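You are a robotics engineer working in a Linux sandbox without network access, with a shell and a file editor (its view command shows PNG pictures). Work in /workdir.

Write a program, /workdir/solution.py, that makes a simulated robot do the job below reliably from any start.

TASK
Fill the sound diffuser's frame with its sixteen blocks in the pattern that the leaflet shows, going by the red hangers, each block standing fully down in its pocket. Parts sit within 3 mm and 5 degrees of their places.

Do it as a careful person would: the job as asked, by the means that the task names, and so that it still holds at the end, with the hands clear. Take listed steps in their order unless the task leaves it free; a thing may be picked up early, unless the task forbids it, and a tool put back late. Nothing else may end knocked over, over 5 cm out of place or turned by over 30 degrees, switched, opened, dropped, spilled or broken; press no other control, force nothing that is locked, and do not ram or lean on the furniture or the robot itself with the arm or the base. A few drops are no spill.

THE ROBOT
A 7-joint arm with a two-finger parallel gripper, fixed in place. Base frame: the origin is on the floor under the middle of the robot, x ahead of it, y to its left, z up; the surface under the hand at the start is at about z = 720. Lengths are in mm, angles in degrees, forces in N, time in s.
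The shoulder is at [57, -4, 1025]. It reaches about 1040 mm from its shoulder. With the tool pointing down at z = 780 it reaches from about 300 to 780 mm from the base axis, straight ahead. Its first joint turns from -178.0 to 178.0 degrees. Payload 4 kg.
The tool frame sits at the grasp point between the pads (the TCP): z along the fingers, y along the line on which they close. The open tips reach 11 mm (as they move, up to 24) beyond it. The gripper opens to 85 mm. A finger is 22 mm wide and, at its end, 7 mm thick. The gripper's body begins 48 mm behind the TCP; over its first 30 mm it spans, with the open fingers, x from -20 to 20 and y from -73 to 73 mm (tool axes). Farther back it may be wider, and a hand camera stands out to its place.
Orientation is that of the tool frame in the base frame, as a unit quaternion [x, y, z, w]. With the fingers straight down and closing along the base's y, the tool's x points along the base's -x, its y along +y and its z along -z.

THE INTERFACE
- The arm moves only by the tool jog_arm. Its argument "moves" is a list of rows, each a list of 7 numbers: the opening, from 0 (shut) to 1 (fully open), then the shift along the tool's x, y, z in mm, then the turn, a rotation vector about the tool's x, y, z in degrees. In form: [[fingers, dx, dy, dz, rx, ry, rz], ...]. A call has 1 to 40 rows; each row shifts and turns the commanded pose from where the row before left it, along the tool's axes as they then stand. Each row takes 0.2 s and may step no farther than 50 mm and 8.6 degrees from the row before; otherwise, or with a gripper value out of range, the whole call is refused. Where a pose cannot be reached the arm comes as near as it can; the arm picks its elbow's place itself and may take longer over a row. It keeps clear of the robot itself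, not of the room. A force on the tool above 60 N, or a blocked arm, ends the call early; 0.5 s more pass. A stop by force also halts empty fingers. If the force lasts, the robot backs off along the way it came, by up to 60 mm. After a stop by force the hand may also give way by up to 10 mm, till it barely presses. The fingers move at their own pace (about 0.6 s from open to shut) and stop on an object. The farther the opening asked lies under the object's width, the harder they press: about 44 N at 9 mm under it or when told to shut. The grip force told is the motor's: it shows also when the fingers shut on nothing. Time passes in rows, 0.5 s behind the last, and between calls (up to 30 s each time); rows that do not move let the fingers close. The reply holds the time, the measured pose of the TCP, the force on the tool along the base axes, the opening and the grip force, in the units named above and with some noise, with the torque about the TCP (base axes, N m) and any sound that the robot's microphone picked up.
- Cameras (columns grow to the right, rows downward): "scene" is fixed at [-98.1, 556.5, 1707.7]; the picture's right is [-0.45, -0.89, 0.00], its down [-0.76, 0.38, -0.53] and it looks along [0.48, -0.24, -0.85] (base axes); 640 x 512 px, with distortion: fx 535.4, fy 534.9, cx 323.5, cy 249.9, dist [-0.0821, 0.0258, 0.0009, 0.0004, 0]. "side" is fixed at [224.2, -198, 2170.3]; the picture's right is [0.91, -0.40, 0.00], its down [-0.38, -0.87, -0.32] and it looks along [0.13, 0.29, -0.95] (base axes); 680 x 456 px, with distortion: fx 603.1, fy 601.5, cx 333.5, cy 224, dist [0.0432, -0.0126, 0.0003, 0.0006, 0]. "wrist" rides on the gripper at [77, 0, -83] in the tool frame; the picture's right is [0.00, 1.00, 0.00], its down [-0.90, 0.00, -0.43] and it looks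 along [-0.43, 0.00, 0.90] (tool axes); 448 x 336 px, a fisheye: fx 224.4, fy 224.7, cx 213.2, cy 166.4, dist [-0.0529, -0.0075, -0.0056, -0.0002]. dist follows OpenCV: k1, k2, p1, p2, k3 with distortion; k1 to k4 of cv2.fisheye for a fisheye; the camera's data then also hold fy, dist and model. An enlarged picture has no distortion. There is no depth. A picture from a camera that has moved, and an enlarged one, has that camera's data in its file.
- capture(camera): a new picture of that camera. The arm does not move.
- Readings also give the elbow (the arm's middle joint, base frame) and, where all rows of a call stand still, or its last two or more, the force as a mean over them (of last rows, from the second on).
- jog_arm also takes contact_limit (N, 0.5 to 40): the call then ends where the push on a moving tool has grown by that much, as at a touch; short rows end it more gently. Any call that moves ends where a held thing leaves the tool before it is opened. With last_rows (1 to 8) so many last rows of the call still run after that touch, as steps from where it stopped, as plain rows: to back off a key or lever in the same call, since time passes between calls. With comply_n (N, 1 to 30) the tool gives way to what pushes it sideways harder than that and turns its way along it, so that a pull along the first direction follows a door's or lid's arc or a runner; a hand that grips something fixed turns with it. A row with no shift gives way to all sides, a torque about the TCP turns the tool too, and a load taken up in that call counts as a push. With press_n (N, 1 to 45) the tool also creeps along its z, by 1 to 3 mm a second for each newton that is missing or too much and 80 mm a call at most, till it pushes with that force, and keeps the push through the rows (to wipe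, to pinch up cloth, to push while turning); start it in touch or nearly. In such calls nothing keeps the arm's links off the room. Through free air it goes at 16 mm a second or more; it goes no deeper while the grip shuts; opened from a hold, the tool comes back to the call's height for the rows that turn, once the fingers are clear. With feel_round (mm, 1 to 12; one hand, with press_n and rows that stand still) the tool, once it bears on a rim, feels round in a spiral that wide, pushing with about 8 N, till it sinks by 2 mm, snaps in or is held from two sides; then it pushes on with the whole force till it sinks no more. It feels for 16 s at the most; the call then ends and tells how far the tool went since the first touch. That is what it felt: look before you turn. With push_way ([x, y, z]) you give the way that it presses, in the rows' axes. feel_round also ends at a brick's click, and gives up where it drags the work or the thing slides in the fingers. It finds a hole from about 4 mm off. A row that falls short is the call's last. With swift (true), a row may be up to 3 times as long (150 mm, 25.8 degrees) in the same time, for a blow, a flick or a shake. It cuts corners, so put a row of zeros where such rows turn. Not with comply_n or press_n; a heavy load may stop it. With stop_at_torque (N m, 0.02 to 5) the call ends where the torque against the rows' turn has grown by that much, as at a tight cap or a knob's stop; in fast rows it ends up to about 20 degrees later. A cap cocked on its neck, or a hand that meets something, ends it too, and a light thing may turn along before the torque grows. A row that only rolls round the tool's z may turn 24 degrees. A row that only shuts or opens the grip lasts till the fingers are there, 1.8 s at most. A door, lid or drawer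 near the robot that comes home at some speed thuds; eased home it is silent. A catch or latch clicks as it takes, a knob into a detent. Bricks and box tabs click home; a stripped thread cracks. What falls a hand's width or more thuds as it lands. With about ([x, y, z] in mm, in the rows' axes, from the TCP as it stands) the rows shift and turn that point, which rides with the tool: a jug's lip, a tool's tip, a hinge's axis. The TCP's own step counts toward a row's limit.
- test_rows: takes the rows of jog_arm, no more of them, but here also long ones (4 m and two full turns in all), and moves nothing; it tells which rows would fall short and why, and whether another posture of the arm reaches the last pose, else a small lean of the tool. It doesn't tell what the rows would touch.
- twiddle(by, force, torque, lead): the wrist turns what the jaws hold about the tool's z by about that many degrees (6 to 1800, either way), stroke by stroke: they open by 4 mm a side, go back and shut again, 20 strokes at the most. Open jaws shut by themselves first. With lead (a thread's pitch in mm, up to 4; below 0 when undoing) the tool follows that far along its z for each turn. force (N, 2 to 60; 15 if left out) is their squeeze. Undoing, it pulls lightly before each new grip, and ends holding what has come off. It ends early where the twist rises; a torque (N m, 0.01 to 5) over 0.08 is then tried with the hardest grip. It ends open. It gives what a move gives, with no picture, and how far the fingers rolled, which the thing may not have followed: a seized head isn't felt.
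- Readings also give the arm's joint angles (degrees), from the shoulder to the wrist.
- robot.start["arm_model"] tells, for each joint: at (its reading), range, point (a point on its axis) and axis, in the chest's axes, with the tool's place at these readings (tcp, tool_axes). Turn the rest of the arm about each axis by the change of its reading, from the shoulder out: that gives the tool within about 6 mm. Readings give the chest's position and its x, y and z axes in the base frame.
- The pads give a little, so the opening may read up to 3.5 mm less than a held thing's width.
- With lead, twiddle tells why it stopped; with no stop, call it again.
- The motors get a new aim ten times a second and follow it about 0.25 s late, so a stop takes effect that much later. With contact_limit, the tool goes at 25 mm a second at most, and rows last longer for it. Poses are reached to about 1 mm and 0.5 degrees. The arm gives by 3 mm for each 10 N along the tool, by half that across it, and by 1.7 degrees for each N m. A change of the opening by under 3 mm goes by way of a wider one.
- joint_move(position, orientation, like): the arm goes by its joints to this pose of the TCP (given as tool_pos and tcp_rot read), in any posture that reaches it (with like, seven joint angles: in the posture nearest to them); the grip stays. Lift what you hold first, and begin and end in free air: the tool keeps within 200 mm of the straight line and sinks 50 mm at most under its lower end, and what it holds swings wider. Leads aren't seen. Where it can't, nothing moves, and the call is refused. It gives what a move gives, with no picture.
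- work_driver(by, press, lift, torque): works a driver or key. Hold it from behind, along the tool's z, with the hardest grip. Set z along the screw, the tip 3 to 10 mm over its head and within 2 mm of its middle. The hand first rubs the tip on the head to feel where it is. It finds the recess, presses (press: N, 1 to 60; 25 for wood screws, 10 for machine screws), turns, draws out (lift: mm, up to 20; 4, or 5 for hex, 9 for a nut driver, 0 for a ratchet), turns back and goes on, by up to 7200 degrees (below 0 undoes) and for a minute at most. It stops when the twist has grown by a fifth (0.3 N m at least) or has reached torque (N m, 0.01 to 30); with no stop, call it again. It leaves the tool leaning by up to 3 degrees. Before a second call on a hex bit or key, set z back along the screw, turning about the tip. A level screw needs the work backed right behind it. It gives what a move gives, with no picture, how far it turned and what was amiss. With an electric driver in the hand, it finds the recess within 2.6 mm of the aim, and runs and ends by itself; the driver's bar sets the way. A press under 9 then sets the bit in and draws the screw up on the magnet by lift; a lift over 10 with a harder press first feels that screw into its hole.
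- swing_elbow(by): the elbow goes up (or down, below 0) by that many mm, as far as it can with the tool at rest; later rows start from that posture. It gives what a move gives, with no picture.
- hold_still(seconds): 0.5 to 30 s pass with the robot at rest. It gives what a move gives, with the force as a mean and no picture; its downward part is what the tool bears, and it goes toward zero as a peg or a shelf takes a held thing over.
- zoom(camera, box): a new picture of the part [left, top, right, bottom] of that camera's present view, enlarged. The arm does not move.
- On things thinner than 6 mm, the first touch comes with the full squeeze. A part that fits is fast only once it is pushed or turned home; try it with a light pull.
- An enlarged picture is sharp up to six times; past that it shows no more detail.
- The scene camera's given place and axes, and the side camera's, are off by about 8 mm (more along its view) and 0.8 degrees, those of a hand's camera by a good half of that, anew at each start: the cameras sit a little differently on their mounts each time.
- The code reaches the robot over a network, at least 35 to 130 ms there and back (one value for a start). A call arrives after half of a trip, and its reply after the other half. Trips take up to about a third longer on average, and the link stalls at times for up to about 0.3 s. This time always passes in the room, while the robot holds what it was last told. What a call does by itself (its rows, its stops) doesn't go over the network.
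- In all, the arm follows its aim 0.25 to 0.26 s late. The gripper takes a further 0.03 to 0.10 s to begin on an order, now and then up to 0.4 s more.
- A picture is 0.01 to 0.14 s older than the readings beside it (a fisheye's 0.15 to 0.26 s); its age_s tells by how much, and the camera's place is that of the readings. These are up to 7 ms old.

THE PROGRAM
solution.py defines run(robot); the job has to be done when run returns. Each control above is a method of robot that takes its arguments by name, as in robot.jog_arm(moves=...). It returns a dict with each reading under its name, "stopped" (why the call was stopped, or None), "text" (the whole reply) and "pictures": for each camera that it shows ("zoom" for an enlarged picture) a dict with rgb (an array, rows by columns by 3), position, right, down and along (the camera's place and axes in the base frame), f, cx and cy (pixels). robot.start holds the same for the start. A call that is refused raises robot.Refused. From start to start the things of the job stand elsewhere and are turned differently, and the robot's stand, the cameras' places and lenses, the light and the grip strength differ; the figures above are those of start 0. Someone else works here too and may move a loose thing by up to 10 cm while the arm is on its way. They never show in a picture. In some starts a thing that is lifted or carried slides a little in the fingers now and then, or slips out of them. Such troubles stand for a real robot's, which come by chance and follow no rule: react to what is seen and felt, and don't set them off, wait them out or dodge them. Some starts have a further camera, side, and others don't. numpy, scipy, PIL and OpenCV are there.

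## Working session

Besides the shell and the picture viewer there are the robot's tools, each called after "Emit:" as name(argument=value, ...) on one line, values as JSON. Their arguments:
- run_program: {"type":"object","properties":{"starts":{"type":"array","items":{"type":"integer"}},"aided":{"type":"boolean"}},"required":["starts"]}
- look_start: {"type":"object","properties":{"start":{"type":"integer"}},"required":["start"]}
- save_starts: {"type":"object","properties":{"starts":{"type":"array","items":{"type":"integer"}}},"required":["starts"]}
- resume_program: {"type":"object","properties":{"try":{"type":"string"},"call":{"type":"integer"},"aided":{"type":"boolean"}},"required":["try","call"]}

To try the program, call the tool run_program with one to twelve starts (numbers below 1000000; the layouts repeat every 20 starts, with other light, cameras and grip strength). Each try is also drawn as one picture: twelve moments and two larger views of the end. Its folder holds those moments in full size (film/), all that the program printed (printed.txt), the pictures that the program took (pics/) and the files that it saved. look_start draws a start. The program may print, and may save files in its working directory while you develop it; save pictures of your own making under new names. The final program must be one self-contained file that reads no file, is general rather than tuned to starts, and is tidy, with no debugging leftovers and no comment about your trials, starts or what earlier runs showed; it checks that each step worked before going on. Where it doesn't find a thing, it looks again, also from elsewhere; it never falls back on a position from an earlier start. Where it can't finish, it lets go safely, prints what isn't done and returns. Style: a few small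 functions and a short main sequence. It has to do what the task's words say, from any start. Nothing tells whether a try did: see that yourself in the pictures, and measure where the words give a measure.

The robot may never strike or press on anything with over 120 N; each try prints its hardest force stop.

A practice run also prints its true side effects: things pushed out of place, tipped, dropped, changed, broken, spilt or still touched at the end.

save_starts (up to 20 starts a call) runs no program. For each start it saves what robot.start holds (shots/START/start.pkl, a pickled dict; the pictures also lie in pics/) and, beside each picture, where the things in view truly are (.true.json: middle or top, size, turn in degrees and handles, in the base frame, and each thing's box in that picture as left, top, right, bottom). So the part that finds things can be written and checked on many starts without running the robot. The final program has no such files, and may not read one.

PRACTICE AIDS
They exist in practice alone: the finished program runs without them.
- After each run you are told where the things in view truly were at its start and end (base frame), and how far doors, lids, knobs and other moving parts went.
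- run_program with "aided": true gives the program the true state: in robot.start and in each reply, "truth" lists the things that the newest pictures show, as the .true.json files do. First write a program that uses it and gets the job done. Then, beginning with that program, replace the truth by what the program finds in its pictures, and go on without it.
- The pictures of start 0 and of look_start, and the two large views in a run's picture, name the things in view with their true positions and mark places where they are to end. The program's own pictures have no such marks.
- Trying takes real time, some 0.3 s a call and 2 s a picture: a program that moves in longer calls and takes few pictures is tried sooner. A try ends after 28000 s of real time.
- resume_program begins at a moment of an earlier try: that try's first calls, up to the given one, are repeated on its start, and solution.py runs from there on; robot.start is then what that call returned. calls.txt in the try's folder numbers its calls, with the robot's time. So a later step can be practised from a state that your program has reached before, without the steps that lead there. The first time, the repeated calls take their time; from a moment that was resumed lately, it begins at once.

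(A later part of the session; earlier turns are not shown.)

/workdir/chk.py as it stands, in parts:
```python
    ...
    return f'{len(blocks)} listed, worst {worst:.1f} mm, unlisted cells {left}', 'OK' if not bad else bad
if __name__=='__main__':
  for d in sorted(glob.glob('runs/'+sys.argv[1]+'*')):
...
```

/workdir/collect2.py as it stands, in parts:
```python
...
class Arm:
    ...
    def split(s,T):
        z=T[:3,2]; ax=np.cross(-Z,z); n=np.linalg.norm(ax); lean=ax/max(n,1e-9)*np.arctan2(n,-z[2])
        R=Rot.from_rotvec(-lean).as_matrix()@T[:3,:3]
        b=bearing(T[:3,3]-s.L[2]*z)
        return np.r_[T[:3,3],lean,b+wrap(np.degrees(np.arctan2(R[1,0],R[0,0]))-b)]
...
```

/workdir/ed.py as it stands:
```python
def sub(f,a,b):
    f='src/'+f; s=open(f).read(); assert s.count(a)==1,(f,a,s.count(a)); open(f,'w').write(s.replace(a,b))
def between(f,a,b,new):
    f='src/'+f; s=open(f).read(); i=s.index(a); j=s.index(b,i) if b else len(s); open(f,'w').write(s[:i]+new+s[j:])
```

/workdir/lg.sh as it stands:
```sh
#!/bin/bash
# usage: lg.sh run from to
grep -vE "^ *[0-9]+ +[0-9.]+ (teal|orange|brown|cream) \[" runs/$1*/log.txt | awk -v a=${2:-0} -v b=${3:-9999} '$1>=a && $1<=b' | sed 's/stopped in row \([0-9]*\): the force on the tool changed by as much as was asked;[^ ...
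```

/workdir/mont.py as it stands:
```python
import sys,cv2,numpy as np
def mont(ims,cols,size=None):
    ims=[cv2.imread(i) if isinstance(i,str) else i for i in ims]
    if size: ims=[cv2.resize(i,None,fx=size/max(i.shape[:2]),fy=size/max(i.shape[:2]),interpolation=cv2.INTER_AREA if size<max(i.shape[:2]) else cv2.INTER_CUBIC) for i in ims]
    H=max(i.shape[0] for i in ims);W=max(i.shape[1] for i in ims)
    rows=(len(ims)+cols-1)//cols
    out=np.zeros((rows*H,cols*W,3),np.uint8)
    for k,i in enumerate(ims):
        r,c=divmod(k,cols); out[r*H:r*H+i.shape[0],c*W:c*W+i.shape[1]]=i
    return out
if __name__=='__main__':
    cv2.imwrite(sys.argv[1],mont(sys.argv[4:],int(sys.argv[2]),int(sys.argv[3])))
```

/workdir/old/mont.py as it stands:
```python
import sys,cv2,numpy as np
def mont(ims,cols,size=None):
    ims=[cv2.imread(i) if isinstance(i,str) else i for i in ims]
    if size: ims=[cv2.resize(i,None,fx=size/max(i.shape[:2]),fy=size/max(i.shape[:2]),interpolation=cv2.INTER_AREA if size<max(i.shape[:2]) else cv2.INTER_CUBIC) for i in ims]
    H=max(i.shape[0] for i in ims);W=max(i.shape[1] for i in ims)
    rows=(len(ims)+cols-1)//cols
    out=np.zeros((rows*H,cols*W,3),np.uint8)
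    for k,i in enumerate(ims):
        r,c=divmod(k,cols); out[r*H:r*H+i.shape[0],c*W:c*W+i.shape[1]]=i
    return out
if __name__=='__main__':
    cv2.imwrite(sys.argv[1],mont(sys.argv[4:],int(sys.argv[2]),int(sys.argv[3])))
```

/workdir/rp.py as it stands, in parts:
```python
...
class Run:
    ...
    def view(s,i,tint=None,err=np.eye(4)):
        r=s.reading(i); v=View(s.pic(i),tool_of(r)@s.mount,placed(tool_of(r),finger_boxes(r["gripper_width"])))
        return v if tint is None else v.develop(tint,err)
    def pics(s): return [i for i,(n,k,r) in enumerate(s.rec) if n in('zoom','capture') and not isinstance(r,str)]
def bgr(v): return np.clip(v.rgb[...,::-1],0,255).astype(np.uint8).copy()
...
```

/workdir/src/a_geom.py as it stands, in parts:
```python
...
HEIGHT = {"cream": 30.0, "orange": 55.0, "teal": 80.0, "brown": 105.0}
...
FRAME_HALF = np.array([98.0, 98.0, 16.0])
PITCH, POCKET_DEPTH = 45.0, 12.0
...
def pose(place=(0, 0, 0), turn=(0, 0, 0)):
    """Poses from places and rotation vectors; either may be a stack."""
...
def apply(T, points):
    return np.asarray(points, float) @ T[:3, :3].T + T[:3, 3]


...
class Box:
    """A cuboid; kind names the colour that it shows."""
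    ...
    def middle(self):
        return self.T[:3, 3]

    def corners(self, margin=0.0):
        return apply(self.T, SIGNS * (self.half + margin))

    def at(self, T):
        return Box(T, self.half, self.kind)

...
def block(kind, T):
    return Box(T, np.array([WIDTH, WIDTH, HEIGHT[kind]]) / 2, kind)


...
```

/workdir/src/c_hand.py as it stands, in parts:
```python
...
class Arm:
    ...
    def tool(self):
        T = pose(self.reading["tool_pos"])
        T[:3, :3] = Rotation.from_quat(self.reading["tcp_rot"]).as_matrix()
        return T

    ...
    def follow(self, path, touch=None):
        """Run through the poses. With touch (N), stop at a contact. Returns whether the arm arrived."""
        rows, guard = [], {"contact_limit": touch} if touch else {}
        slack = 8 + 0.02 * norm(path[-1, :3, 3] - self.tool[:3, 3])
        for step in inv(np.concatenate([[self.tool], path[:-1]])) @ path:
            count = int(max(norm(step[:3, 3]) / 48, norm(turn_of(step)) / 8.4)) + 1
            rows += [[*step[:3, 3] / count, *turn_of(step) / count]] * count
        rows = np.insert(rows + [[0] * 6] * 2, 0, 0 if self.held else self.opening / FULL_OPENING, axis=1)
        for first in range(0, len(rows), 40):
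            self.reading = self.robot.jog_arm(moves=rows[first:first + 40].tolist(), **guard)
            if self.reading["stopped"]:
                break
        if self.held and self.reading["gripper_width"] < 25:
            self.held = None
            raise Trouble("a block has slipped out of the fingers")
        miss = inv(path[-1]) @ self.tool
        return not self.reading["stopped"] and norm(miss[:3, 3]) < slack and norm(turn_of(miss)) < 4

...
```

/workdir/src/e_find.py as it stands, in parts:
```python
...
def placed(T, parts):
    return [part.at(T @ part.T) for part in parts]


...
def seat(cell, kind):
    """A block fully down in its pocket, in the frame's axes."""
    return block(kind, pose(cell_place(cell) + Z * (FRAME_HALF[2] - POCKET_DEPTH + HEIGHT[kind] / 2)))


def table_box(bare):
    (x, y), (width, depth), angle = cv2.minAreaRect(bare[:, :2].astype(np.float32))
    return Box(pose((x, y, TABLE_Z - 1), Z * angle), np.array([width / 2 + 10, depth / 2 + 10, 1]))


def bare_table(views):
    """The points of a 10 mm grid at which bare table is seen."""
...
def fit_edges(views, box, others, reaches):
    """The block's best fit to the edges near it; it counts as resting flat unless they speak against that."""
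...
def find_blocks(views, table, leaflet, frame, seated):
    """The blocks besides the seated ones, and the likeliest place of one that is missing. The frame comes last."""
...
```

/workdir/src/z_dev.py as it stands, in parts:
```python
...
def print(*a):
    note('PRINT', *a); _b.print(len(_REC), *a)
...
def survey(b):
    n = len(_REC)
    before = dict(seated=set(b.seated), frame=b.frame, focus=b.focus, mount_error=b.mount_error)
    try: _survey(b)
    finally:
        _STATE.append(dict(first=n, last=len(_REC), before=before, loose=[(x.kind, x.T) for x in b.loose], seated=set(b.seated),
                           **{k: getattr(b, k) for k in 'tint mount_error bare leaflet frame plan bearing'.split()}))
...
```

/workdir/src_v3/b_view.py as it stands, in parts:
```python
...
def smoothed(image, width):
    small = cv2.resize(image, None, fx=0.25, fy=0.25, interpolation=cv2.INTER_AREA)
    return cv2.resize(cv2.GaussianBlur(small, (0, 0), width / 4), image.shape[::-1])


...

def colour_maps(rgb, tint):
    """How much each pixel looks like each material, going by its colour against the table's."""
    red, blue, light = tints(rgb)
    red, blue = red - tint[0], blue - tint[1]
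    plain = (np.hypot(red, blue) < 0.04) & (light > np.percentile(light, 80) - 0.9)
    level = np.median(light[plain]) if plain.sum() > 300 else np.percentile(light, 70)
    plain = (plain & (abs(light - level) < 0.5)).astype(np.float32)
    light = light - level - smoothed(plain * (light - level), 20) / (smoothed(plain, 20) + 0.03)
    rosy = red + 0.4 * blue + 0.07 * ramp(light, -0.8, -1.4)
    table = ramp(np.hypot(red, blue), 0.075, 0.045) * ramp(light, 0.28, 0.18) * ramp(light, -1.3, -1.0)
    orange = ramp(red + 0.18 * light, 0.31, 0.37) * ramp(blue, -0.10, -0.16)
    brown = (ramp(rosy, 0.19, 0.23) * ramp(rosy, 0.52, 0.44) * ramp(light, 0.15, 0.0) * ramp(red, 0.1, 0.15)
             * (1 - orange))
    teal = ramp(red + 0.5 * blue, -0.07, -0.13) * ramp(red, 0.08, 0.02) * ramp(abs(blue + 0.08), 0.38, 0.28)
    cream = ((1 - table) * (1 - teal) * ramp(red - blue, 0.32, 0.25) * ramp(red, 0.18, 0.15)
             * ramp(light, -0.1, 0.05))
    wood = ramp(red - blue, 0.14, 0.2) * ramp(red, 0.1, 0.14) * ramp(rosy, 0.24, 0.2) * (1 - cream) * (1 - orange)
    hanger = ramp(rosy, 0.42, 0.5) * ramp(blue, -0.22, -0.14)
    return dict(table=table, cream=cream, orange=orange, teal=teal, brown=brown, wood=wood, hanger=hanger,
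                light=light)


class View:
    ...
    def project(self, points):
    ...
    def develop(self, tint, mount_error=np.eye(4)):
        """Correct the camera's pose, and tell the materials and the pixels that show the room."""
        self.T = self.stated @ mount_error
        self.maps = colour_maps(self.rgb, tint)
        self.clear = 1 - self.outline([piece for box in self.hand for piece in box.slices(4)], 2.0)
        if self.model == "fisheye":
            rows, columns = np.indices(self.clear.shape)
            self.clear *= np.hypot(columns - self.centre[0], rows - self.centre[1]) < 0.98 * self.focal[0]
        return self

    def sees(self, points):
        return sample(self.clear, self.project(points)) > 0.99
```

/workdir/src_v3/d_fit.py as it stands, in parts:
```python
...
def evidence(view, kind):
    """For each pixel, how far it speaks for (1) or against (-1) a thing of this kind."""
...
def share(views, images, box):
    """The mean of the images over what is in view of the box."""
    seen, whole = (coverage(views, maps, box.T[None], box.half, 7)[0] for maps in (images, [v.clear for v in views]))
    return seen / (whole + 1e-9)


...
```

```bash
cd /workdir && grep -h INJECT runs/010*/log.txt | awk '{printf "%s %s%s%s%s; ",$1,$4,$5,$6,$7}'; echo; ./lg.sh 010_start61 44 160 150 | grep -v "track\|held\|leaflet"; grep -E " survey " runs/010_start61/log.txt | head -3| sed -E "s/\('(teal|orange|brown)'[^)]*\),? ?//g"; grep -E "^ +8[0-9] .* cream \[" runs/010_start61/log.txt; cat > t40.py <<'E'
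from rp import *
def truth(R,i):
    for n,k,r in R.rec[i::-1]:
        if not isinstance(r,str) and r.get('truth'): return r['truth']
def onframe(R,i):
    t=truth(R,i); F=R.state[-1]['frame']
    return [(x['name'].split()[0],apply(inv(F),x['centre']).round().tolist(),x['tilt']) for x in t if 'block' in x['name'] and abs(apply(inv(F),x['centre']))[:2].max()<130]
if __name__=='__main__':
    R=Run(sys.argv[1]); a,b=int(sys.argv[2]),int(sys.argv[3]); print(onframe(R,b-1)); ims=[]
    for i in R.pics():
        if a<=i<b and R.rec[i][0]=='zoom':
            im=bgr(R.view(i)); cv2.putText(im,str(i),(5,20),0,0.7,(0,0,255),2); ims.append(im)
    cv2.imwrite('pics/t40.png',mont(ims[:8],4,330))
E
python t40.py 010_start61 50 90
```

```text
96 cream[49.-103.; 182 orange[-15.-18.77.]; 379 orange[-68.-51.101.]; 46 cream[-57.71.68.]; 997 teal[46.-39.; 1396 brown[-64.4.177.]; 45 cream[-51.14.60.]; 199 orange[-8.-69.; 427 orange[-87.35.103.]; 128 orange[9.63.; 266 orange[-92.-11.102.]; 416 teal[69.49.; 83 cream[-81.-26.66.]; 181 orange[-30.-23.76.]; 397 teal[6.24.; 284 teal[41.-57.; 487 brown[87.-67.; 623 brown[-37.68.180.]; 111 cream[25.-50.; 436 teal[17.11.; 510 brown[6.-27.; 201 orange[-66.-41.101.]; 422 teal[24.65.; 573 teal[-22.-23.138.]; 
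  44  104.2 grip 40.3 [-0.6  0.  -0.1] [0.9, 0.8, -0.6] [-18.2, 39.6, -22.4, 130.4, -18.4, 14.4, -70.9]
  46  112.0 INJECT cream [-57.  71.  68.]
  49  117.0 PRINT Looking again, because TEST DROP.
  80  171.2 frame [ 436.2 -130.3  736. ] [  0.    0.  -68.2] [ 428.5 -126.4  736. ] [  0.    0.  -68.9] 0.9022556390977443
  89  194.9 survey 0 [('teal', 452.3, -370.8, 769.0, 0), ('teal', 623.5, 174.9, 760.0, 0), ('teal', 626.5, -414.6, 760.0, 0), ('teal', 429.4, 46.5, 74
  93  226.0 take cream [ 412. -306.  735.] tilt [0.] 58.0 [-0.4 -0.3  0. ] [-0.  0. -0.] 1.0
  96  233.2 grip 39.9 [0.1 0.  0.5] [-0.9, 1.0, -0.8] [-26.0, 45.3, 23.4, 102.8, -27.7, 37.7, -34.4]
 106  249.9 insert (3, 2) [ 0.4  0.  -1.1] TOUCH [0.7, -0.2, 0.1] [-26.8, 40.5, -4.7, 104.7, 5.5, 35.1, 39.3]
 109  253.5 seated? (3, 2) cream [ 0.2 -0.   0.3] [ 0.5 -0.1 -0. ] 0.98
 112  264.5 take cream [513. 403. 735.] tilt [0.] 58.0 [0.2 0.1 0. ] [ 0.   0.  -0.7] 0.96
 117  274.1 grip 40.1 [-0.3 -0.   0.1] [0.3, 0.0, 0.9] [40.6, 57.1, -1.7, 69.3, 1.6, 53.5, -42.7]
 125  286.2 insert (0, 3) [ -0.3   1.  -42.9] TOUCH [0.1, -0.7, 0.3] [-12.8, 32.4, -9.3, 111.5, 7.7, 36.4, 20.0]
 133  294.6 insert (0, 3) [  0.2  -0.3 -42.7] TOUCH [0.0, 0.5, 0.7] [-12.4, 32.3, -9.1, 111.7, 7.6, 36.3, 19.4]
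 141  302.9 insert (0, 3) [  0.8  -0.  -42.6] TOUCH [-0.4, 1.0, 0.7] [-12.1, 32.6, -9.0, 111.1, 7.8, 37.1, 19.5]
 147  308.8 insert (0, 3) [  0.3  -0.2 -42.8] TOUCH [-0.2, 0.2, 1.6] [-12.3, 32.4, -9.1, 111.6, 7.7, 36.4, 19.7]
 148  310.0 PRINT Looking again, because the block does not go into its pocket.
 155  323.6 set down [620. -40. 735.] tilt [0.] 1.0 TOUCH [-0.2, -0.1, 0.1] [-4.3, 52.3, -0.1, 80.9, 0.0, 47.1, -5.7]
  36   68.5 survey 0 [('cream', 371.7, 98.5, 741.7, 14), ('cream', 512.9, 403.8, 735.0, 0), ('cream', 420.1, -452.3, 744.0, 0), ('cream', 411.8, -305.9, 735.0, 0)]
  89  194.9 survey 0 [('cream', 512.8, 403.2, 735.0, 0), ('cream', 420.1, -452.1, 744.0, 0), ('cream', 411.9, -305.9, 735.0, 0)]
 187  384.2 survey 1 [('cream', 420.0, -452.6, 744.0, 0), ('cream', 619.0, -38.7, 735.0, 0)]
  89  194.9 cream [510. 398. 751.] 0.88 [513. 404. 733.] 1.46
  89  194.9 cream [ 414. -454.  751.] 0.75 [ 420. -452.  744.] 1.25
  89  194.9 cream [ 402. -310.  751.] 0.7 [ 412. -306.  735.] 1.15
  89  194.9 cream [ 702. -166.  738.] 0.19 [ 717. -169.  735.] 0.31
  89  194.9 cream [462. -46. 762.] 0.53 [473. -44. 767.] 0.66
  89  194.9 cream [474. -22. 778.] 0.51 [466. -43. 781.] 0.24
  89  194.9 cream [486. -46. 778.] 0.42 [472. -44. 767.] 0.61
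[('low', [-61.0, 71.0, 31.0], 11)]
```

View /workdir/pics/t40.png

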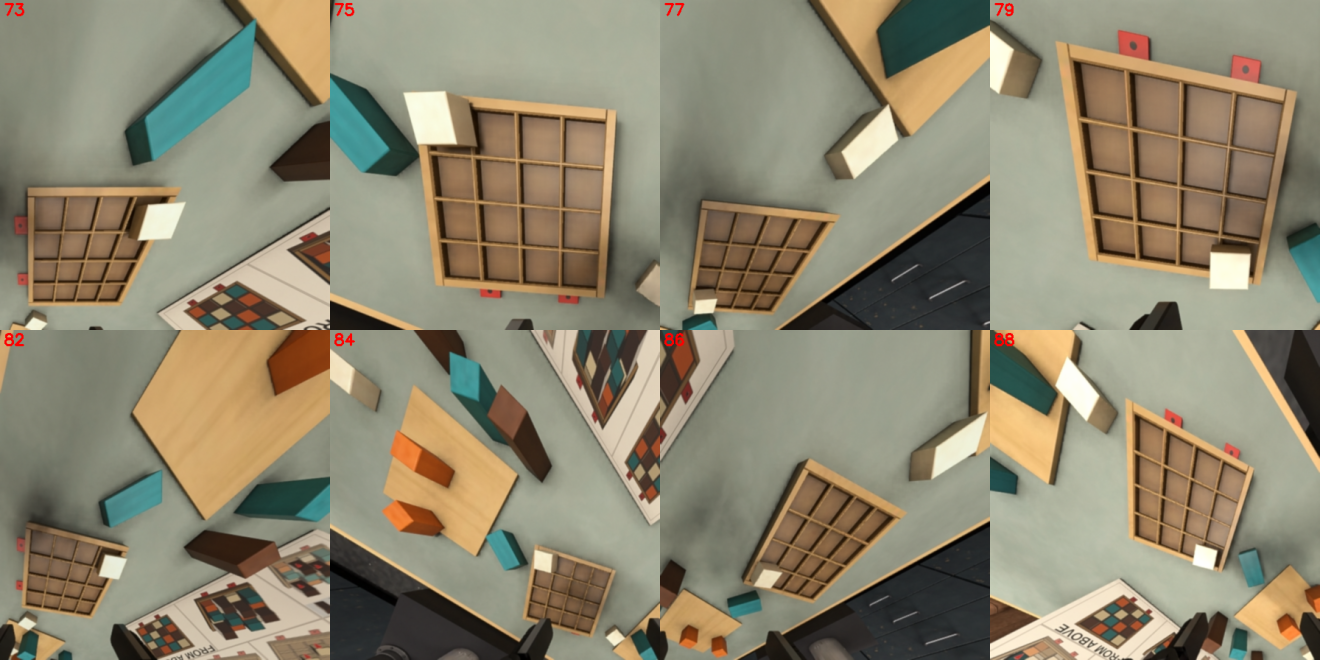

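```bash
cd /workdir && cat > t41.py <<'E'
from t40 import *
import time
def replay(R,k):
    S=R.state[k]; idx=[i for i in R.pics() if S['first']<=i<S['last'] and R.rec[i][1]['camera']=='wrist']
    V=[R.view(i,S['tint'],S['mount_error']) for i in idx]
    seated=placed(S['frame'],[seat(c,S['plan'][c]) for c in S['before']['seated']&S['seated']])
    return S,V,seated
if __name__=='__main__':
  for d in sorted(glob.glob('runs/010*')):
    R=Run(d)
    for k,S in enumerate(R.state):
        t=truth(R,S['last']-1); N=dict(low='cream',short='orange',medium='teal',tall='brown')
        have=[(kind,T) for kind,T in S['loose']]+[(S['plan'][c],S['frame']@seat(c,S['plan'][c]).T) for c in S['seated']]
        bad=[]
        for x in t:
            if 'block' not in x['name'] or x['centre'][2]<700: continue
            kind=N[x['name'].split()[0]]; e=min([norm(T[:3,3]-x['centre']) for kk,T in have if kk==kind]+[999])
            if e>3.5: bad.append((kind,apply(inv(S['frame']),x['centre']).round().tolist(),x['tilt'],round(e)))
        if bad: print(d[9:],k,S['last'],len(have),bad)
E
python t41.py | cut -c1-200
```

```text
start61 1 89 15 [('cream', [-61.0, 71.0, 31.0], 11, 271)]
start61 2 187 15 [('cream', [-58.0, 73.0, 31.0], 0, 136)]
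start61 3 266 15 [('cream', [-57.0, 71.0, 31.0], 1, 135)]
start61 4 348 15 [('cream', [-58.0, 71.0, 31.0], 2, 135)]
start61 5 425 15 [('cream', [-58.0, 71.0, 31.0], 2, 136)]
start61 6 507 15 [('cream', [-59.0, 71.0, 31.0], 1, 136)]
start61 7 585 15 [('cream', [-58.0, 71.0, 31.0], 2, 136)]
start61 8 798 15 [('cream', [-59.0, 72.0, 31.0], 2, 137)]
start61 9 877 15 [('cream', [-59.0, 72.0, 31.0], 2, 136)]
start67 3 438 16 [('brown', [-77.0, -528.0, 36.0], 0, 4)]
start73 0 36 16 [('brown', [304.0, -191.0, 12.0], 90, 8)]
start73 2 243 16 [('cream', [-22.0, -68.0, 19.0], 0, 4), ('brown', [305.0, -191.0, 12.0], 90, 8)]
start73 3 274 16 [('cream', [-67.0, 68.0, 19.0], 0, 5)]
start73 5 464 15 [('orange', [23.0, 67.0, 31.0], 180, 63)]
start73 6 510 16 [('brown', [305.0, -191.0, 12.0], 90, 8)]
```

```bash
cd /workdir && cat > t42.py <<'E'
from t41 import *
R=Run('010_start61'); S,V,seated=replay(R,2)
x=[x for x in truth(R,S['last']-1) if 'low' in x['name'] and 760<x['centre'][2]<775][0]
box=block('cream',pose(x['centre'],Z*x['yaw']))
shown=sorted((v for v in V if v.sees(box.middle[None])[0]),key=lambda v:norm(v.eye-box.middle))[:6]
base = Box(S['frame'] @ pose(-Z * POCKET_DEPTH / 2), FRAME_HALF - Z * POCKET_DEPTH / 2)
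fit=fit_edges(shown,box,seated+[base],(4,3,2)); print(x,fit.T[:3,3],fit.support,share(shown,[evidence(v,'cream') for v in shown],box.at(fit.T)))
ims=[];ims2=[]
for v in shown:
    c=v.project(box.middle[None])[0]; r=norm(v.project(box.corners())-c,axis=1).max()*1.3
    M=np.array([[110/r,0,110-c[0]*110/r],[0,110/r,110-c[1]*110/r]])
    ims.append(cv2.warpAffine(bgr(v),M,(220,220))); ims2.append(cv2.cvtColor(cv2.warpAffine((evidence(v,'cream')*127+128).clip(0,255).astype(np.uint8),M,(220,220)),8))
    print(v.rgb[int(c[1]),int(c[0])].round(),{k:round(float(m[int(c[1]),int(c[0])]),2) for k,m in v.maps.items()})
cv2.imwrite('pics/t42.png',mont(ims+ims2,6))
E
python t42.py
```

```text
{'name': 'low diffuser block', 'centre': [476.0, -46.0, 767.0], 'size': [40.0, 40.0, 30.0], 'yaw': -155.0, 'tilt': 0, 'foot_top_z': [752.0, 782.0]} [475.92633808 -45.69143154 767.03276115] 0.7736625514403292 0.054353061889189376
[254. 254. 228.] {'table': 1.0, 'cream': 0.0, 'orange': 0.0, 'teal': 0.0, 'brown': 0.0, 'wood': 0.0, 'hanger': 0.0, 'light': 0.11}
[232. 231. 205.] {'table': 1.0, 'cream': 0.0, 'orange': 0.0, 'teal': 0.0, 'brown': 0.0, 'wood': 0.0, 'hanger': 0.0, 'light': 0.11}
[241. 231. 197.] {'table': 0.0, 'cream': 1.0, 'orange': 0.0, 'teal': 0.0, 'brown': 0.0, 'wood': 0.0, 'hanger': 0.0, 'light': 0.46}
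[254. 255. 231.] {'table': 1.0, 'cream': 0.0, 'orange': 0.0, 'teal': 0.0, 'brown': 0.0, 'wood': 0.0, 'hanger': 0.0, 'light': 0.06}
[219. 224. 208.] {'table': 0.0, 'cream': 1.0, 'orange': 0.0, 'teal': 0.0, 'brown': 0.0, 'wood': 0.0, 'hanger': 0.0, 'light': 0.39}
[255. 255. 250.] {'table': 0.0, 'cream': 1.0, 'orange': 0.0, 'teal': 0.0, 'brown': 0.0, 'wood': 0.0, 'hanger': 0.0, 'light': 0.35}
```

View /workdir/pics/t42.png

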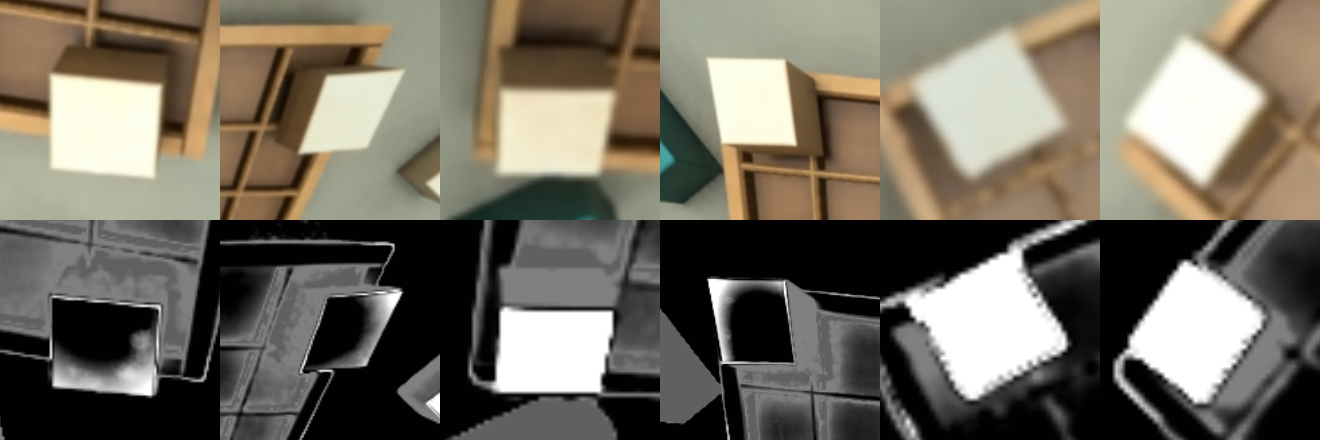

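```bash
cd /workdir && cat > t43.py <<'E'
from t41 import *
import rp
Q=[]
def quiet(*a):
    if a[0] in HEIGHT: Q.append(a)
rp.note=quiet
part,tag=int(sys.argv[1]),sys.argv[2]; n=0; N=dict(low='cream',short='orange',medium='teal',tall='brown'); tot=0; errs=[]
for d in sorted(glob.glob('runs/009*')+glob.glob('runs/010*')):
    R=Run(d)
    for k,S in enumerate(R.state):
        if S['mount_error'] is None or not S['plan'] or len(S['seated'])==16 or 'start61' in d and k not in(0,1,2,8,10,11): continue
        n+=1
        if n%2!=part: continue
        S,V,seated=replay(R,k); Q.clear()
        found,focus=rp.find_blocks(V,table_box(bare_table([v for v in V if v.model])),S['leaflet'],S['frame'],seated)
        bad=[]; boxes=found+seated
        for x in truth(R,S['last']-1):
            if 'block' not in x['name'] or x['centre'][2]<700: continue
            kind=N[x['name'].split()[0]]; e=min([norm(b.middle-x['centre']) for b in boxes if b.kind==kind]+[999]); errs.append(min(e,10))
            if e>3.5: bad.append((kind,apply(inv(S['frame']),x['centre']).round().tolist(),x['tilt'],round(e)))
        good=[q[4] for q in Q if q[4]>0.75]; rej=[q[4] for q in Q if q[4]<=0.75]
        print(d[5:],k,len(boxes),'minq',min(good+[9]),'maxrej',max(rej+[0]),bad or '',flush=True)
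print('mean err',np.mean(errs).round(3),len(errs))
E
python - <<'E'
from ed import *
sub('b_view.py','''    plain = (plain & (abs(light - level) < 0.5)).astype(np.float32)
    light = light - level - smoothed(plain * (light - level), 20) / (smoothed(plain, 20) + 0.03)
''','''    light = light - level
    for width, brightest in ((0.35 * focal, 0.5), (0.09 * focal, 0.2)):
        weight = (plain & (light > -0.5) & (light < brightest)).astype(np.float32)
        light = light - smoothed(weight * light, width) / (smoothed(weight, width) + 0.03)
''')
sub('b_view.py','def colour_maps(rgb, tint):','def colour_maps(rgb, tint, focal):')
sub('b_view.py','colour_maps(self.rgb, tint)','colour_maps(self.rgb, tint, min(self.focal[0], 600))')
E
python t42.py | cut -c1-160; export OMP_NUM_THREADS=1; (python t43.py 0 a > o1.txt 2>&1 & python t43.py 1 a > o2.txt 2>&1; wait); cat o1.txt o2.txt | sort | awk '$3!=16 || $5<1.0 || NF>7'; cat o1.txt o2.txt | wc -l
```

```text
{'name': 'low diffuser block', 'centre': [476.0, -46.0, 767.0], 'size': [40.0, 40.0, 30.0], 'yaw': -155.0, 'tilt': 0, 'foot_top_z': [752.0, 782.0]} [475.9263380
[254. 254. 228.] {'table': 0.0, 'cream': 1.0, 'orange': 0.0, 'teal': 0.0, 'brown': 0.0, 'wood': 0.0, 'hanger': 0.0, 'light': 0.37}
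[232. 231. 205.] {'table': 0.0, 'cream': 1.0, 'orange': 0.0, 'teal': 0.0, 'brown': 0.0, 'wood': 0.0, 'hanger': 0.0, 'light': 0.38}
[241. 231. 197.] {'table': 0.0, 'cream': 1.0, 'orange': 0.0, 'teal': 0.0, 'brown': 0.0, 'wood': 0.0, 'hanger': 0.0, 'light': 0.5}
[254. 255. 231.] {'table': 0.0, 'cream': 1.0, 'orange': 0.0, 'teal': 0.0, 'brown': 0.0, 'wood': 0.0, 'hanger': 0.0, 'light': 0.45}
[219. 224. 208.] {'table': 0.0, 'cream': 1.0, 'orange': 0.0, 'teal': 0.0, 'brown': 0.0, 'wood': 0.0, 'hanger': 0.0, 'light': 0.42}
[255. 255. 250.] {'table': 0.0, 'cream': 1.0, 'orange': 0.0, 'teal': 0.0, 'brown': 0.0, 'wood': 0.0, 'hanger': 0.0, 'light': 0.36}
Still running in the background as job /tmp/bash_jobs.1000/497ab7e419b4 (pid 4525).
```

```bash
cd /workdir && F='grep -v track\|leaflet\|survey'; echo 73; ./lg.sh 010_start73 140 160 130 | $F; echo 63; ./lg.sh 010_start63 278 297 130 | $F;  ./lg.sh 010_start63 840 865 130 | $F; echo 66; ./lg.sh 010_start66 205 220 130 | $F; echo 60; ./lg.sh 010_start60 510 540 130 | $F
```

```text
73
 142  284.4 take orange [389. 327. 750.] tilt [18.] 58.0 [ 1.4 -0.9  1.8] [-1.2 -1.1  0.6] 1.0
 145  291.4 grip 39.9 [-0.1 -0.  -0.5] [0.2, 0.1, -0.2] [51.1, 36.6, -1.5, 120.7, 58.8, 13.4, -0.6]
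 148  297.2 held [0.1 0.4 5.8] [ 0.2 -0.9  0.1] 0.98
 156  309.3 insert (0, 1) [-0.7  0.9  0.1] TOUCH [-0.6, 0.6, 0.8] [-13.6, 37.8, -6.0, 104.3, 5.9, 37.5, 3.9]
 159  312.8 seated? (0, 1) orange [-0.6 -1.2  0.3] [-8.1 -0.6  0.2] 0.91
 159  312.8 PRINT Looking again, because the block is not seen fully down in its pocket.
63
 282  577.9 insert (3, 0) [ 0.8  0.5 -7.1] TOUCH [-0.5, 0.5, -0.3] [-7.5, 40.2, -8.0, 101.8, 11.9, 36.0, -48.8]
 287  583.1 held [ 0.   0.  -1.3] [-0.  -1.3 -0. ] 0.97
 293  591.9 insert (3, 0) [ 2.6 -0.  -3. ] TOUCH [0.1, 0.5, -1.1] [-5.4, 40.3, -5.7, 103.1, 12.2, 33.5, -50.2]
 296  595.5 seated? (3, 0) orange [-0.8 -5.4 -2.8] [-12.7   2.7   2.4] 0.53
 296  595.5 PRINT Looking again, because the block is not seen fully down in its pocket.
 840 1719.0 grip 40.0 [ 0.2  0.  -0.5] [-0.4, 0.3, 0.0] [-16.5, 43.8, 9.4, 84.3, -8.3, 52.8, -31.5]
 843 1724.6 held [0.4 0.1 0.1] [-0.2 -0.   0.2] 0.99
 850 1737.6 insert (3, 3) [-0.2 -0.5 -0.1] TOUCH [0.1, -0.1, 0.5] [-1.7, 27.2, -14.9, 115.2, 11.0, 38.9, 29.1]
 853 1741.2 seated? (3, 3) brown [ 0.  -0.4  0.2] [-0.3 -1.   0.1] 0.92
 856 1750.4 take brown [745. 378. 772.] tilt [15.] 58.0 [-0.2 -0.6  0. ] [ 0.  -0.   0.1] 1.0
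 861 1759.6 grip 40.5 [ 0.7 -0.   0.3] [-0.3, 0.0, 0.3] [25.2, 70.3, -10.3, 33.6, 8.2, 61.7, 6.9]
 863 1765.7 PRINT Looking again, because the arm was stopped on its way.
 864 1768.0 STOP stopped in row 4: the held thing left the tool; the commanded pose is now the measured one
 864 1768.0 PRINT While freeing the hand, a block has slipped out of the fingers.
66
 206  421.7 insert (2, 3) [ 0.3 -0.1 -0.6] None [-2.3, 0.5, 7.9] [0.1, 44.1, 44.0, 106.2, -41.6, 46.8, 1.6]
 209  425.6 seated? (2, 3) orange [ 0.5 -0.1  1. ] [-0.1 -0.2 -0.2] 0.94
 213  434.6 take orange [ 340. -445.  748.] tilt [0.] 58.0 [ 0.5 -0.1  0. ] [ 0.  -0.   0.2] 1.0
 218  443.9 grip 0.0 [ 0.1 -0.   0.2] [0.1, 0.0, 0.0] [-41.9, 48.9, 27.2, 90.0, -27.8, 48.0, -16.5]
 219  445.7 PRINT Looking again, because the fingers did not close on the block's sides.
60
 510 1196.0 grip 40.2 [ 0.2  0.  -0. ] [-0.5, 0.2, -0.1] [-2.0, 59.2, 20.5, 62.5, -20.1, 61.3, 2.8]
 514 1203.0 held [ 0.2  0.4 -0.2] [-0.1 -0.1 -0.2] 0.99
 518 1210.4 insert (2, 3) [ 0.   0.5 -0.5] TOUCH [-1.5, -0.3, 1.1] [33.8, 40.7, 12.4, 99.1, -12.7, 41.2, 0.6]
 521 1214.0 seated? (2, 3) orange [-0.2  0.8  0.3] [0.8 1.8 0.3] 0.96
 524 1222.6 take orange [635. 340. 740.] tilt [15.] 58.0 [-0.3  0.  -0.2] [-0.   0.2  0. ] 1.0
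 529 1231.8 grip 40.0 [ 0.2 -0.   0.6] [0.7, -0.8, 1.7] [29.5, 66.4, 22.7, 51.8, -38.8, 69.9, -69.6]
 532 1242.3 held [-0.1  0.5 -0.1] [-0.1 -0.6 -0.2] 0.99
 534 1245.3 set down [520.  80. 748.] tilt [76.] -0.0 TOUCH [0.0, 0.4, 1.3] [-33.8, 84.4, -29.5, 60.5, -24.4, 91.3, 137.2]
 536 1248.8 PRINT Looking again, because no way is found to take a orange block.
```

```bash
cd /workdir && tail -n +8 /tmp/bash_jobs.1000/497ab7e419b4/stdout | cut -c1-170; tail -n1 o1.txt o2.txt; cat > t44.py <<'E'
from t40 import *
ims=[]
for d,idx in (('010_start73',(147,158)),('010_start63',(286,295,862,863))):
    R=Run(d)
    for i in idx:
        i=max(j for j in R.pics() if j<=i)
        im=bgr(R.view(i)); cv2.putText(im,d[-2:]+':'+str(i),(5,20),0,0.7,(0,0,255),2); ims.append(im)
    print([x for x in onframe(R,idx[1]+12) if x[0]=='short'])
R=Run('010_start63')
for i in range(860,865):
    n,k,r=R.rec[i]; print(i,n,k.get('contact_limit'),r['tool_pos'],r['gripper_width'],r['force'],(r['stopped'] or '')[:30])
print([ (x['centre'],x['tilt']) for x in truth(R,890) if 'tall' in x['name']])
cv2.imwrite('pics/t44.png',mont(ims[:4],4,330))
E
python t44.py
```

```text
009_start47 0 16 minq 1.15 maxrej 0 [('brown', [278.0, -37.0, 4.0], 90, 9)]
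009_start49 0 16 minq 1.01 maxrej 0 [('cream', [-356.0, 6.0, -1.0], 0, 9)]
009_start49 1 16 minq 0.99 maxrej 0.32 
009_start53 0 16 minq 0.85 maxrej 0 
009_start53 1 16 minq 0.79 maxrej 0.63 
009_start57 1 16 minq 0.93 maxrej 0.33 
009_start57 3 16 minq 0.99 maxrej 0.32 [('cream', [59.0, -4.0, 31.0], 0, 6)]
010_start60 2 16 minq 0.82 maxrej 0.27 
010_start61 1 16 minq 0.86 maxrej 0.7 [('cream', [-61.0, 71.0, 31.0], 11, 4)]
010_start61 11 15 minq 1.11 maxrej 0.55 
010_start67 1 16 minq 0.81 maxrej 0.51 [('cream', [-81.0, -26.0, 31.0], 0, 8)]
010_start73 0 16 minq 0.91 maxrej 0 
010_start73 1 16 minq 0.77 maxrej 0.67 
010_start73 2 16 minq 0.82 maxrej 0.29 [('brown', [305.0, -191.0, 12.0], 90, 8)]
010_start73 3 16 minq 0.98 maxrej 0.32 
010_start73 4 16 minq 0.91 maxrej 0.68 [('cream', [-67.0, 68.0, 19.0], 0, 4)]
010_start73 5 15 minq 0.8 maxrej 0.74 [('orange', [23.0, 67.0, 31.0], 180, 63)]
010_start73 6 16 minq 0.82 maxrej 0.24 [('brown', [305.0, -191.0, 12.0], 90, 8)]
010_start73 7 16 minq 0.97 maxrej 0.0 
010_start73 8 16 minq 0.8 maxrej 0 
mean err 0.765 569
mean err 0.808 555
77
==> o1.txt <==
mean err 0.808 555

==> o2.txt <==
mean err 0.765 569
[('short', [68.0, -67.0, 31.0], 0), ('short', [-68.0, -22.0, 31.0], 0)]
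[('short', [68.0, -65.0, 31.0], 107)]
860 jog_arm None [743.2, 375.4, 797.7] 40.5 [-0.3, 0.0, 0.3] 
861 jog_arm None [477.5, 477.5, 845.8] 40.4 [0.7, 0.5, 2.0] 
862 jog_arm 4.0 [477.3, 477.1, 845.7] 40.4 [0.6, -0.8, 0.5] stopped in row 1: the force on
863 jog_arm 30.0 [477.7, 478.4, 874.6] 0.0 [0.5, 0.9, 0.8] stopped in row 4: the held thi
864 jog_arm 30.0 [477.5, 478.1, 889.0] 48.8 [1.0, -0.3, 0.4] 
[([435.0, 62.0, 792.0], 0), ([444.0, -65.0, 792.0], 0), ([508.0, -61.0, 792.0], 0), ([481.0, 476.0, 772.0], 0)]
```

View /workdir/pics/t44.png

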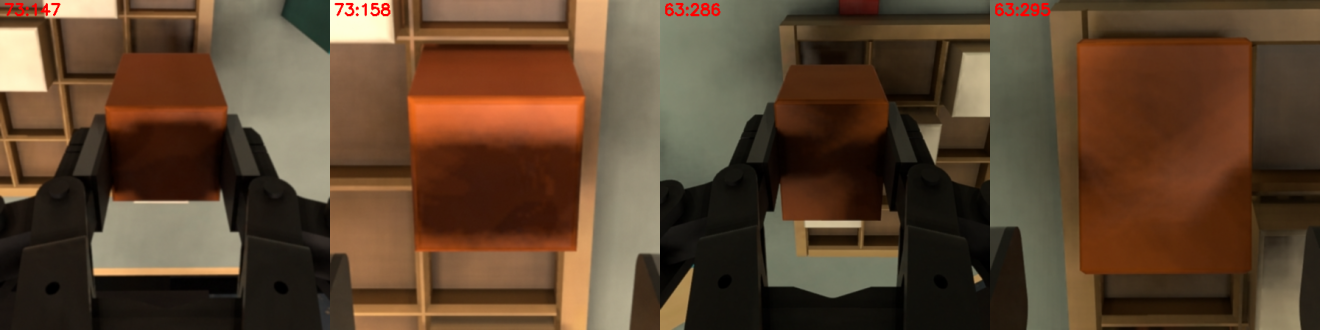

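```bash
cd /workdir && cat > t45.py <<'E'
from t40 import *
A={True:[],False:[]}
for d in sorted(glob.glob('runs/009*')+glob.glob('runs/010*')):
    R=Run(d)
    for l in R.log:
        w=l.split()
        if len(w)>5 and w[2]=='seated?':
            i=int(w[0]); multi=any(S['first']<i<=S['last'] for S in R.state)
            a=[float(x) for x in re.findall(r'-?\d+\.?\d*',l.split(w[5])[1])]; s=1 if multi else 2
            A[multi].append([abs(np.array(a[:3])).max(),norm(a[3:6]),a[6]])
            if a[6]<0.55 or abs(np.array(a[:3])).max()>2*s or norm(a[3:6])>3.2*s: print(d[5:],multi,l[:110])
for k,a in A.items(): print(k,len(a),np.percentile(a,[1,50,95,99],axis=0).round(2).T.tolist())
E
python t45.py
```

```text
009_start43 True  502  960.3 seated? (1, 0) cream [-0.5 -0.2 -2.6] [0.2 0.1 1.1] 0.82
009_start47 True  486  979.3 seated? (0, 3) cream [-0.2 -0.3 -2.1] [-0.2 -0.   0.6] 0.87
009_start49 True  404  819.1 seated? (2, 1) cream [-0.5  0.5  1.6] [ 4.5 -0.1  1.3] 0.86
009_start49 True  404  819.1 seated? (3, 2) cream [-1.1 -0.2  1.7] [-4.2 -0.1 -0.8] 0.82
009_start49 True  534 1106.5 seated? (1, 2) orange [-0.1  2.3  0.4] [4.5 0.2 0.1] 0.74
009_start49 True  534 1106.5 seated? (2, 1) cream [-0.7  0.4  2.5] [ 0.  -0.   1.2] 0.67
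009_start49 True  534 1106.5 seated? (3, 2) cream [-1.5 -0.1  2.1] [-4.7 -0.  -1.9] 0.85
009_start49 True  650 1359.5 seated? (1, 2) orange [-1.7  0.5  1.8] [0.1 3.5 0.7] 0.87
009_start49 True  650 1359.5 seated? (2, 1) cream [-0.2  0.6  2.9] [0.  0.1 1.2] 0.8
009_start49 True  650 1359.5 seated? (3, 2) cream [-2.1  0.4  2.5] [-0. -0.  0.] 0.88
009_start51 True  416  776.5 seated? (2, 1) cream [-0.3  0.   2.6] [0.2 0.  1.1] 0.89
009_start53 True  534 1055.5 seated? (1, 0) cream [-0.3  1.3 -2.1] [ 0.3 -0.1 -0.5] 0.87
009_start56 True  542 1051.4 seated? (0, 3) cream [-1.3 -0.5 -2.4] [-0.  -0.1  1. ] 0.72
009_start59 True  491  982.0 seated? (1, 2) orange [-0.7  1.1 -0.5] [ 3.5  1.7 -0.7] 0.83
010_start60 True  276  613.0 seated? (2, 1) cream [1.8 0.3 3.7] [-4.5  4.3  1. ] 0.76
010_start60 True  721 1643.8 seated? (2, 1) cream [ 0.3 -0.   1. ] [ 0.1 -4.3  1.1] 0.88
010_start60 True  721 1643.8 seated? (0, 3) cream [0.3 0.4 0.4] [ 2.7 -2.5 -0.3] 0.77
010_start60 True  721 1643.8 seated? (1, 0) cream [-0.2  0.3  1. ] [-1.4  3.8 -0.7] 0.91
010_start61 True 1030 2066.8 seated? (0, 1) orange [-1.1 -0.9 -0.4] [-1.9  2.2  1.4] 0.81
010_start61 True 1429 2993.7 seated? (0, 1) orange [ 1.   0.4 -0. ] [ 1.2 -3.   0. ] 0.76
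010_start63 False  296  595.5 seated? (3, 0) orange [-0.8 -5.4 -2.8] [-12.7   2.7   2.4] 0.53
010_start63 True  326  649.7 seated? (3, 0) orange [-0.6  0.4 -6.1] [-0.3  1.   0.5] 0.45
010_start67 True  639 1328.2 seated? (0, 3) cream [-0.1 -0.2 -3.9] [-0.4 -0.1  0. ] 0.88
010_start69 True  317  639.3 seated? (0, 1) orange [-0.4 -0.1  1.6] [-0.1  0.1 -0.2] 0.35
010_start69 True  317  639.3 seated? (1, 0) cream [-0.6 -0.2 -4.1] [ 0.  -0.1  0.4] 0.33
010_start71 True  470  927.8 seated? (2, 1) cream [ 0.6  0.5 -0.9] [ 0.3 -3.2 -0.1] 0.79
010_start71 True  470  927.8 seated? (2, 2) teal [ 0.3 -0.   0.3] [-0.5 -0.3 -0.5] 0.43
010_start71 True  543 1085.4 seated? (0, 1) orange [-0.8 -0.1  1.5] [-2.1 -0.1 -0.7] 0.53
010_start71 True  678 1361.2 seated? (1, 0) cream [ 0.2  1.1 -3.5] [ 0.2 -0.1 -0.1] 0.84
010_start73 False  159  312.8 seated? (0, 1) orange [-0.6 -1.2  0.3] [-8.1 -0.6  0.2] 0.91
010_start73 True  189  365.1 seated? (1, 0) cream [-0.2 -1.9 -1.6] [-4.6  0.   0.1] 0.76
010_start73 True  189  365.1 seated? (3, 2) cream [ 1.4  0.1 -2.1] [ 0.1 -5.4  0.5] 0.73
010_start73 True  234  479.4 seated? (0, 3) cream [-0.1 -0.1 -0.4] [0.2 3.9 0.3] 0.75
010_start73 True  234  479.4 seated? (1, 0) cream [ 0.1 -0.1  0.5] [-4.6  0.3  0. ] 0.82
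010_start73 True  234  479.4 seated? (3, 2) cream [0.9 0.1 0.1] [-0.1 -5.8  0.2] 0.73
010_start73 True  274  585.8 seated? (0, 3) cream [-0.8  0.3 -1.4] [0.2 5.6 0.9] 0.76
010_start73 True  274  585.8 seated? (3, 2) cream [ 1.4 -0.2 -1.4] [ 0.1 -6.5  0.4] 0.75
010_start73 True  308  680.0 seated? (1, 0) cream [-0.1 -0.2 -0.3] [-4.2  0.1 -0. ] 0.73
010_start73 True  455  996.4 seated? (0, 1) orange [-0.7 -1.1  0.4] [-3.5  1.8 -0.4] 0.82
010_start73 True  455  996.4 seated? (0, 3) cream [-0.4  0.4 -0.8] [0.5 3.8 0.2] 0.8
010_start73 True  455  996.4 seated? (2, 3) orange [-0.1  0.5 -1.9] [0.1 0.1 0. ] 0.43
010_start73 True  455  996.4 seated? (1, 0) cream [ 0.1  0.1 -0.1] [-3.7  0.2 -0.6] 0.82
010_start73 True  455  996.4 seated? (3, 2) cream [ 0.7 -0.1  0.2] [ 0.  -5.3  0.5] 0.78
010_start73 True  510 1133.8 seated? (0, 3) cream [-0.2  0.3 -0.7] [0.4 3.1 1. ] 0.82
010_start73 True  510 1133.8 seated? (1, 0) cream [ 0.1 -0.3 -1. ] [-3.3  0.4 -0.1] 0.9
010_start73 True  510 1133.8 seated? (3, 2) cream [ 0.6 -0.1 -0.4] [ 0.1 -4.8  0.5] 0.79
010_start73 True  606 1336.5 seated? (0, 1) orange [-0.4 -1.   0.4] [-3.2  0.   0.3] 0.77
010_start73 True  606 1336.5 seated? (2, 1) cream [-0.1  0.8  1.5] [ 5.  -0.2  0.9] 0.81
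010_start73 True  606 1336.5 seated? (3, 2) cream [-0.5 -0.2  1.5] [-3.7  0.1 -0.6] 0.83
010_start73 True  712 1566.1 seated? (0, 1) orange [-0.5 -0.8 -0.1] [-3.3  0.2  0.3] 0.91
010_start73 True  836 1822.6 seated? (2, 1) cream [-0.3  0.7  2.1] [ 0.1 -0.1 -0. ] 0.86
010_start73 True  836 1822.6 seated? (0, 3) cream [ 1.  -0.2  1.1] [-4.2  0.2  1.5] 0.85
True 797 [[0.1, 0.6, 1.6, 2.5], [0.1, 0.82, 2.96, 4.84], [0.61, 0.84, 0.94, 0.96]]
False 318 [[0.2, 0.7, 1.6, 2.07], [0.11, 0.9, 3.38, 5.12], [0.86, 0.96, 1.0, 1.0]]
```

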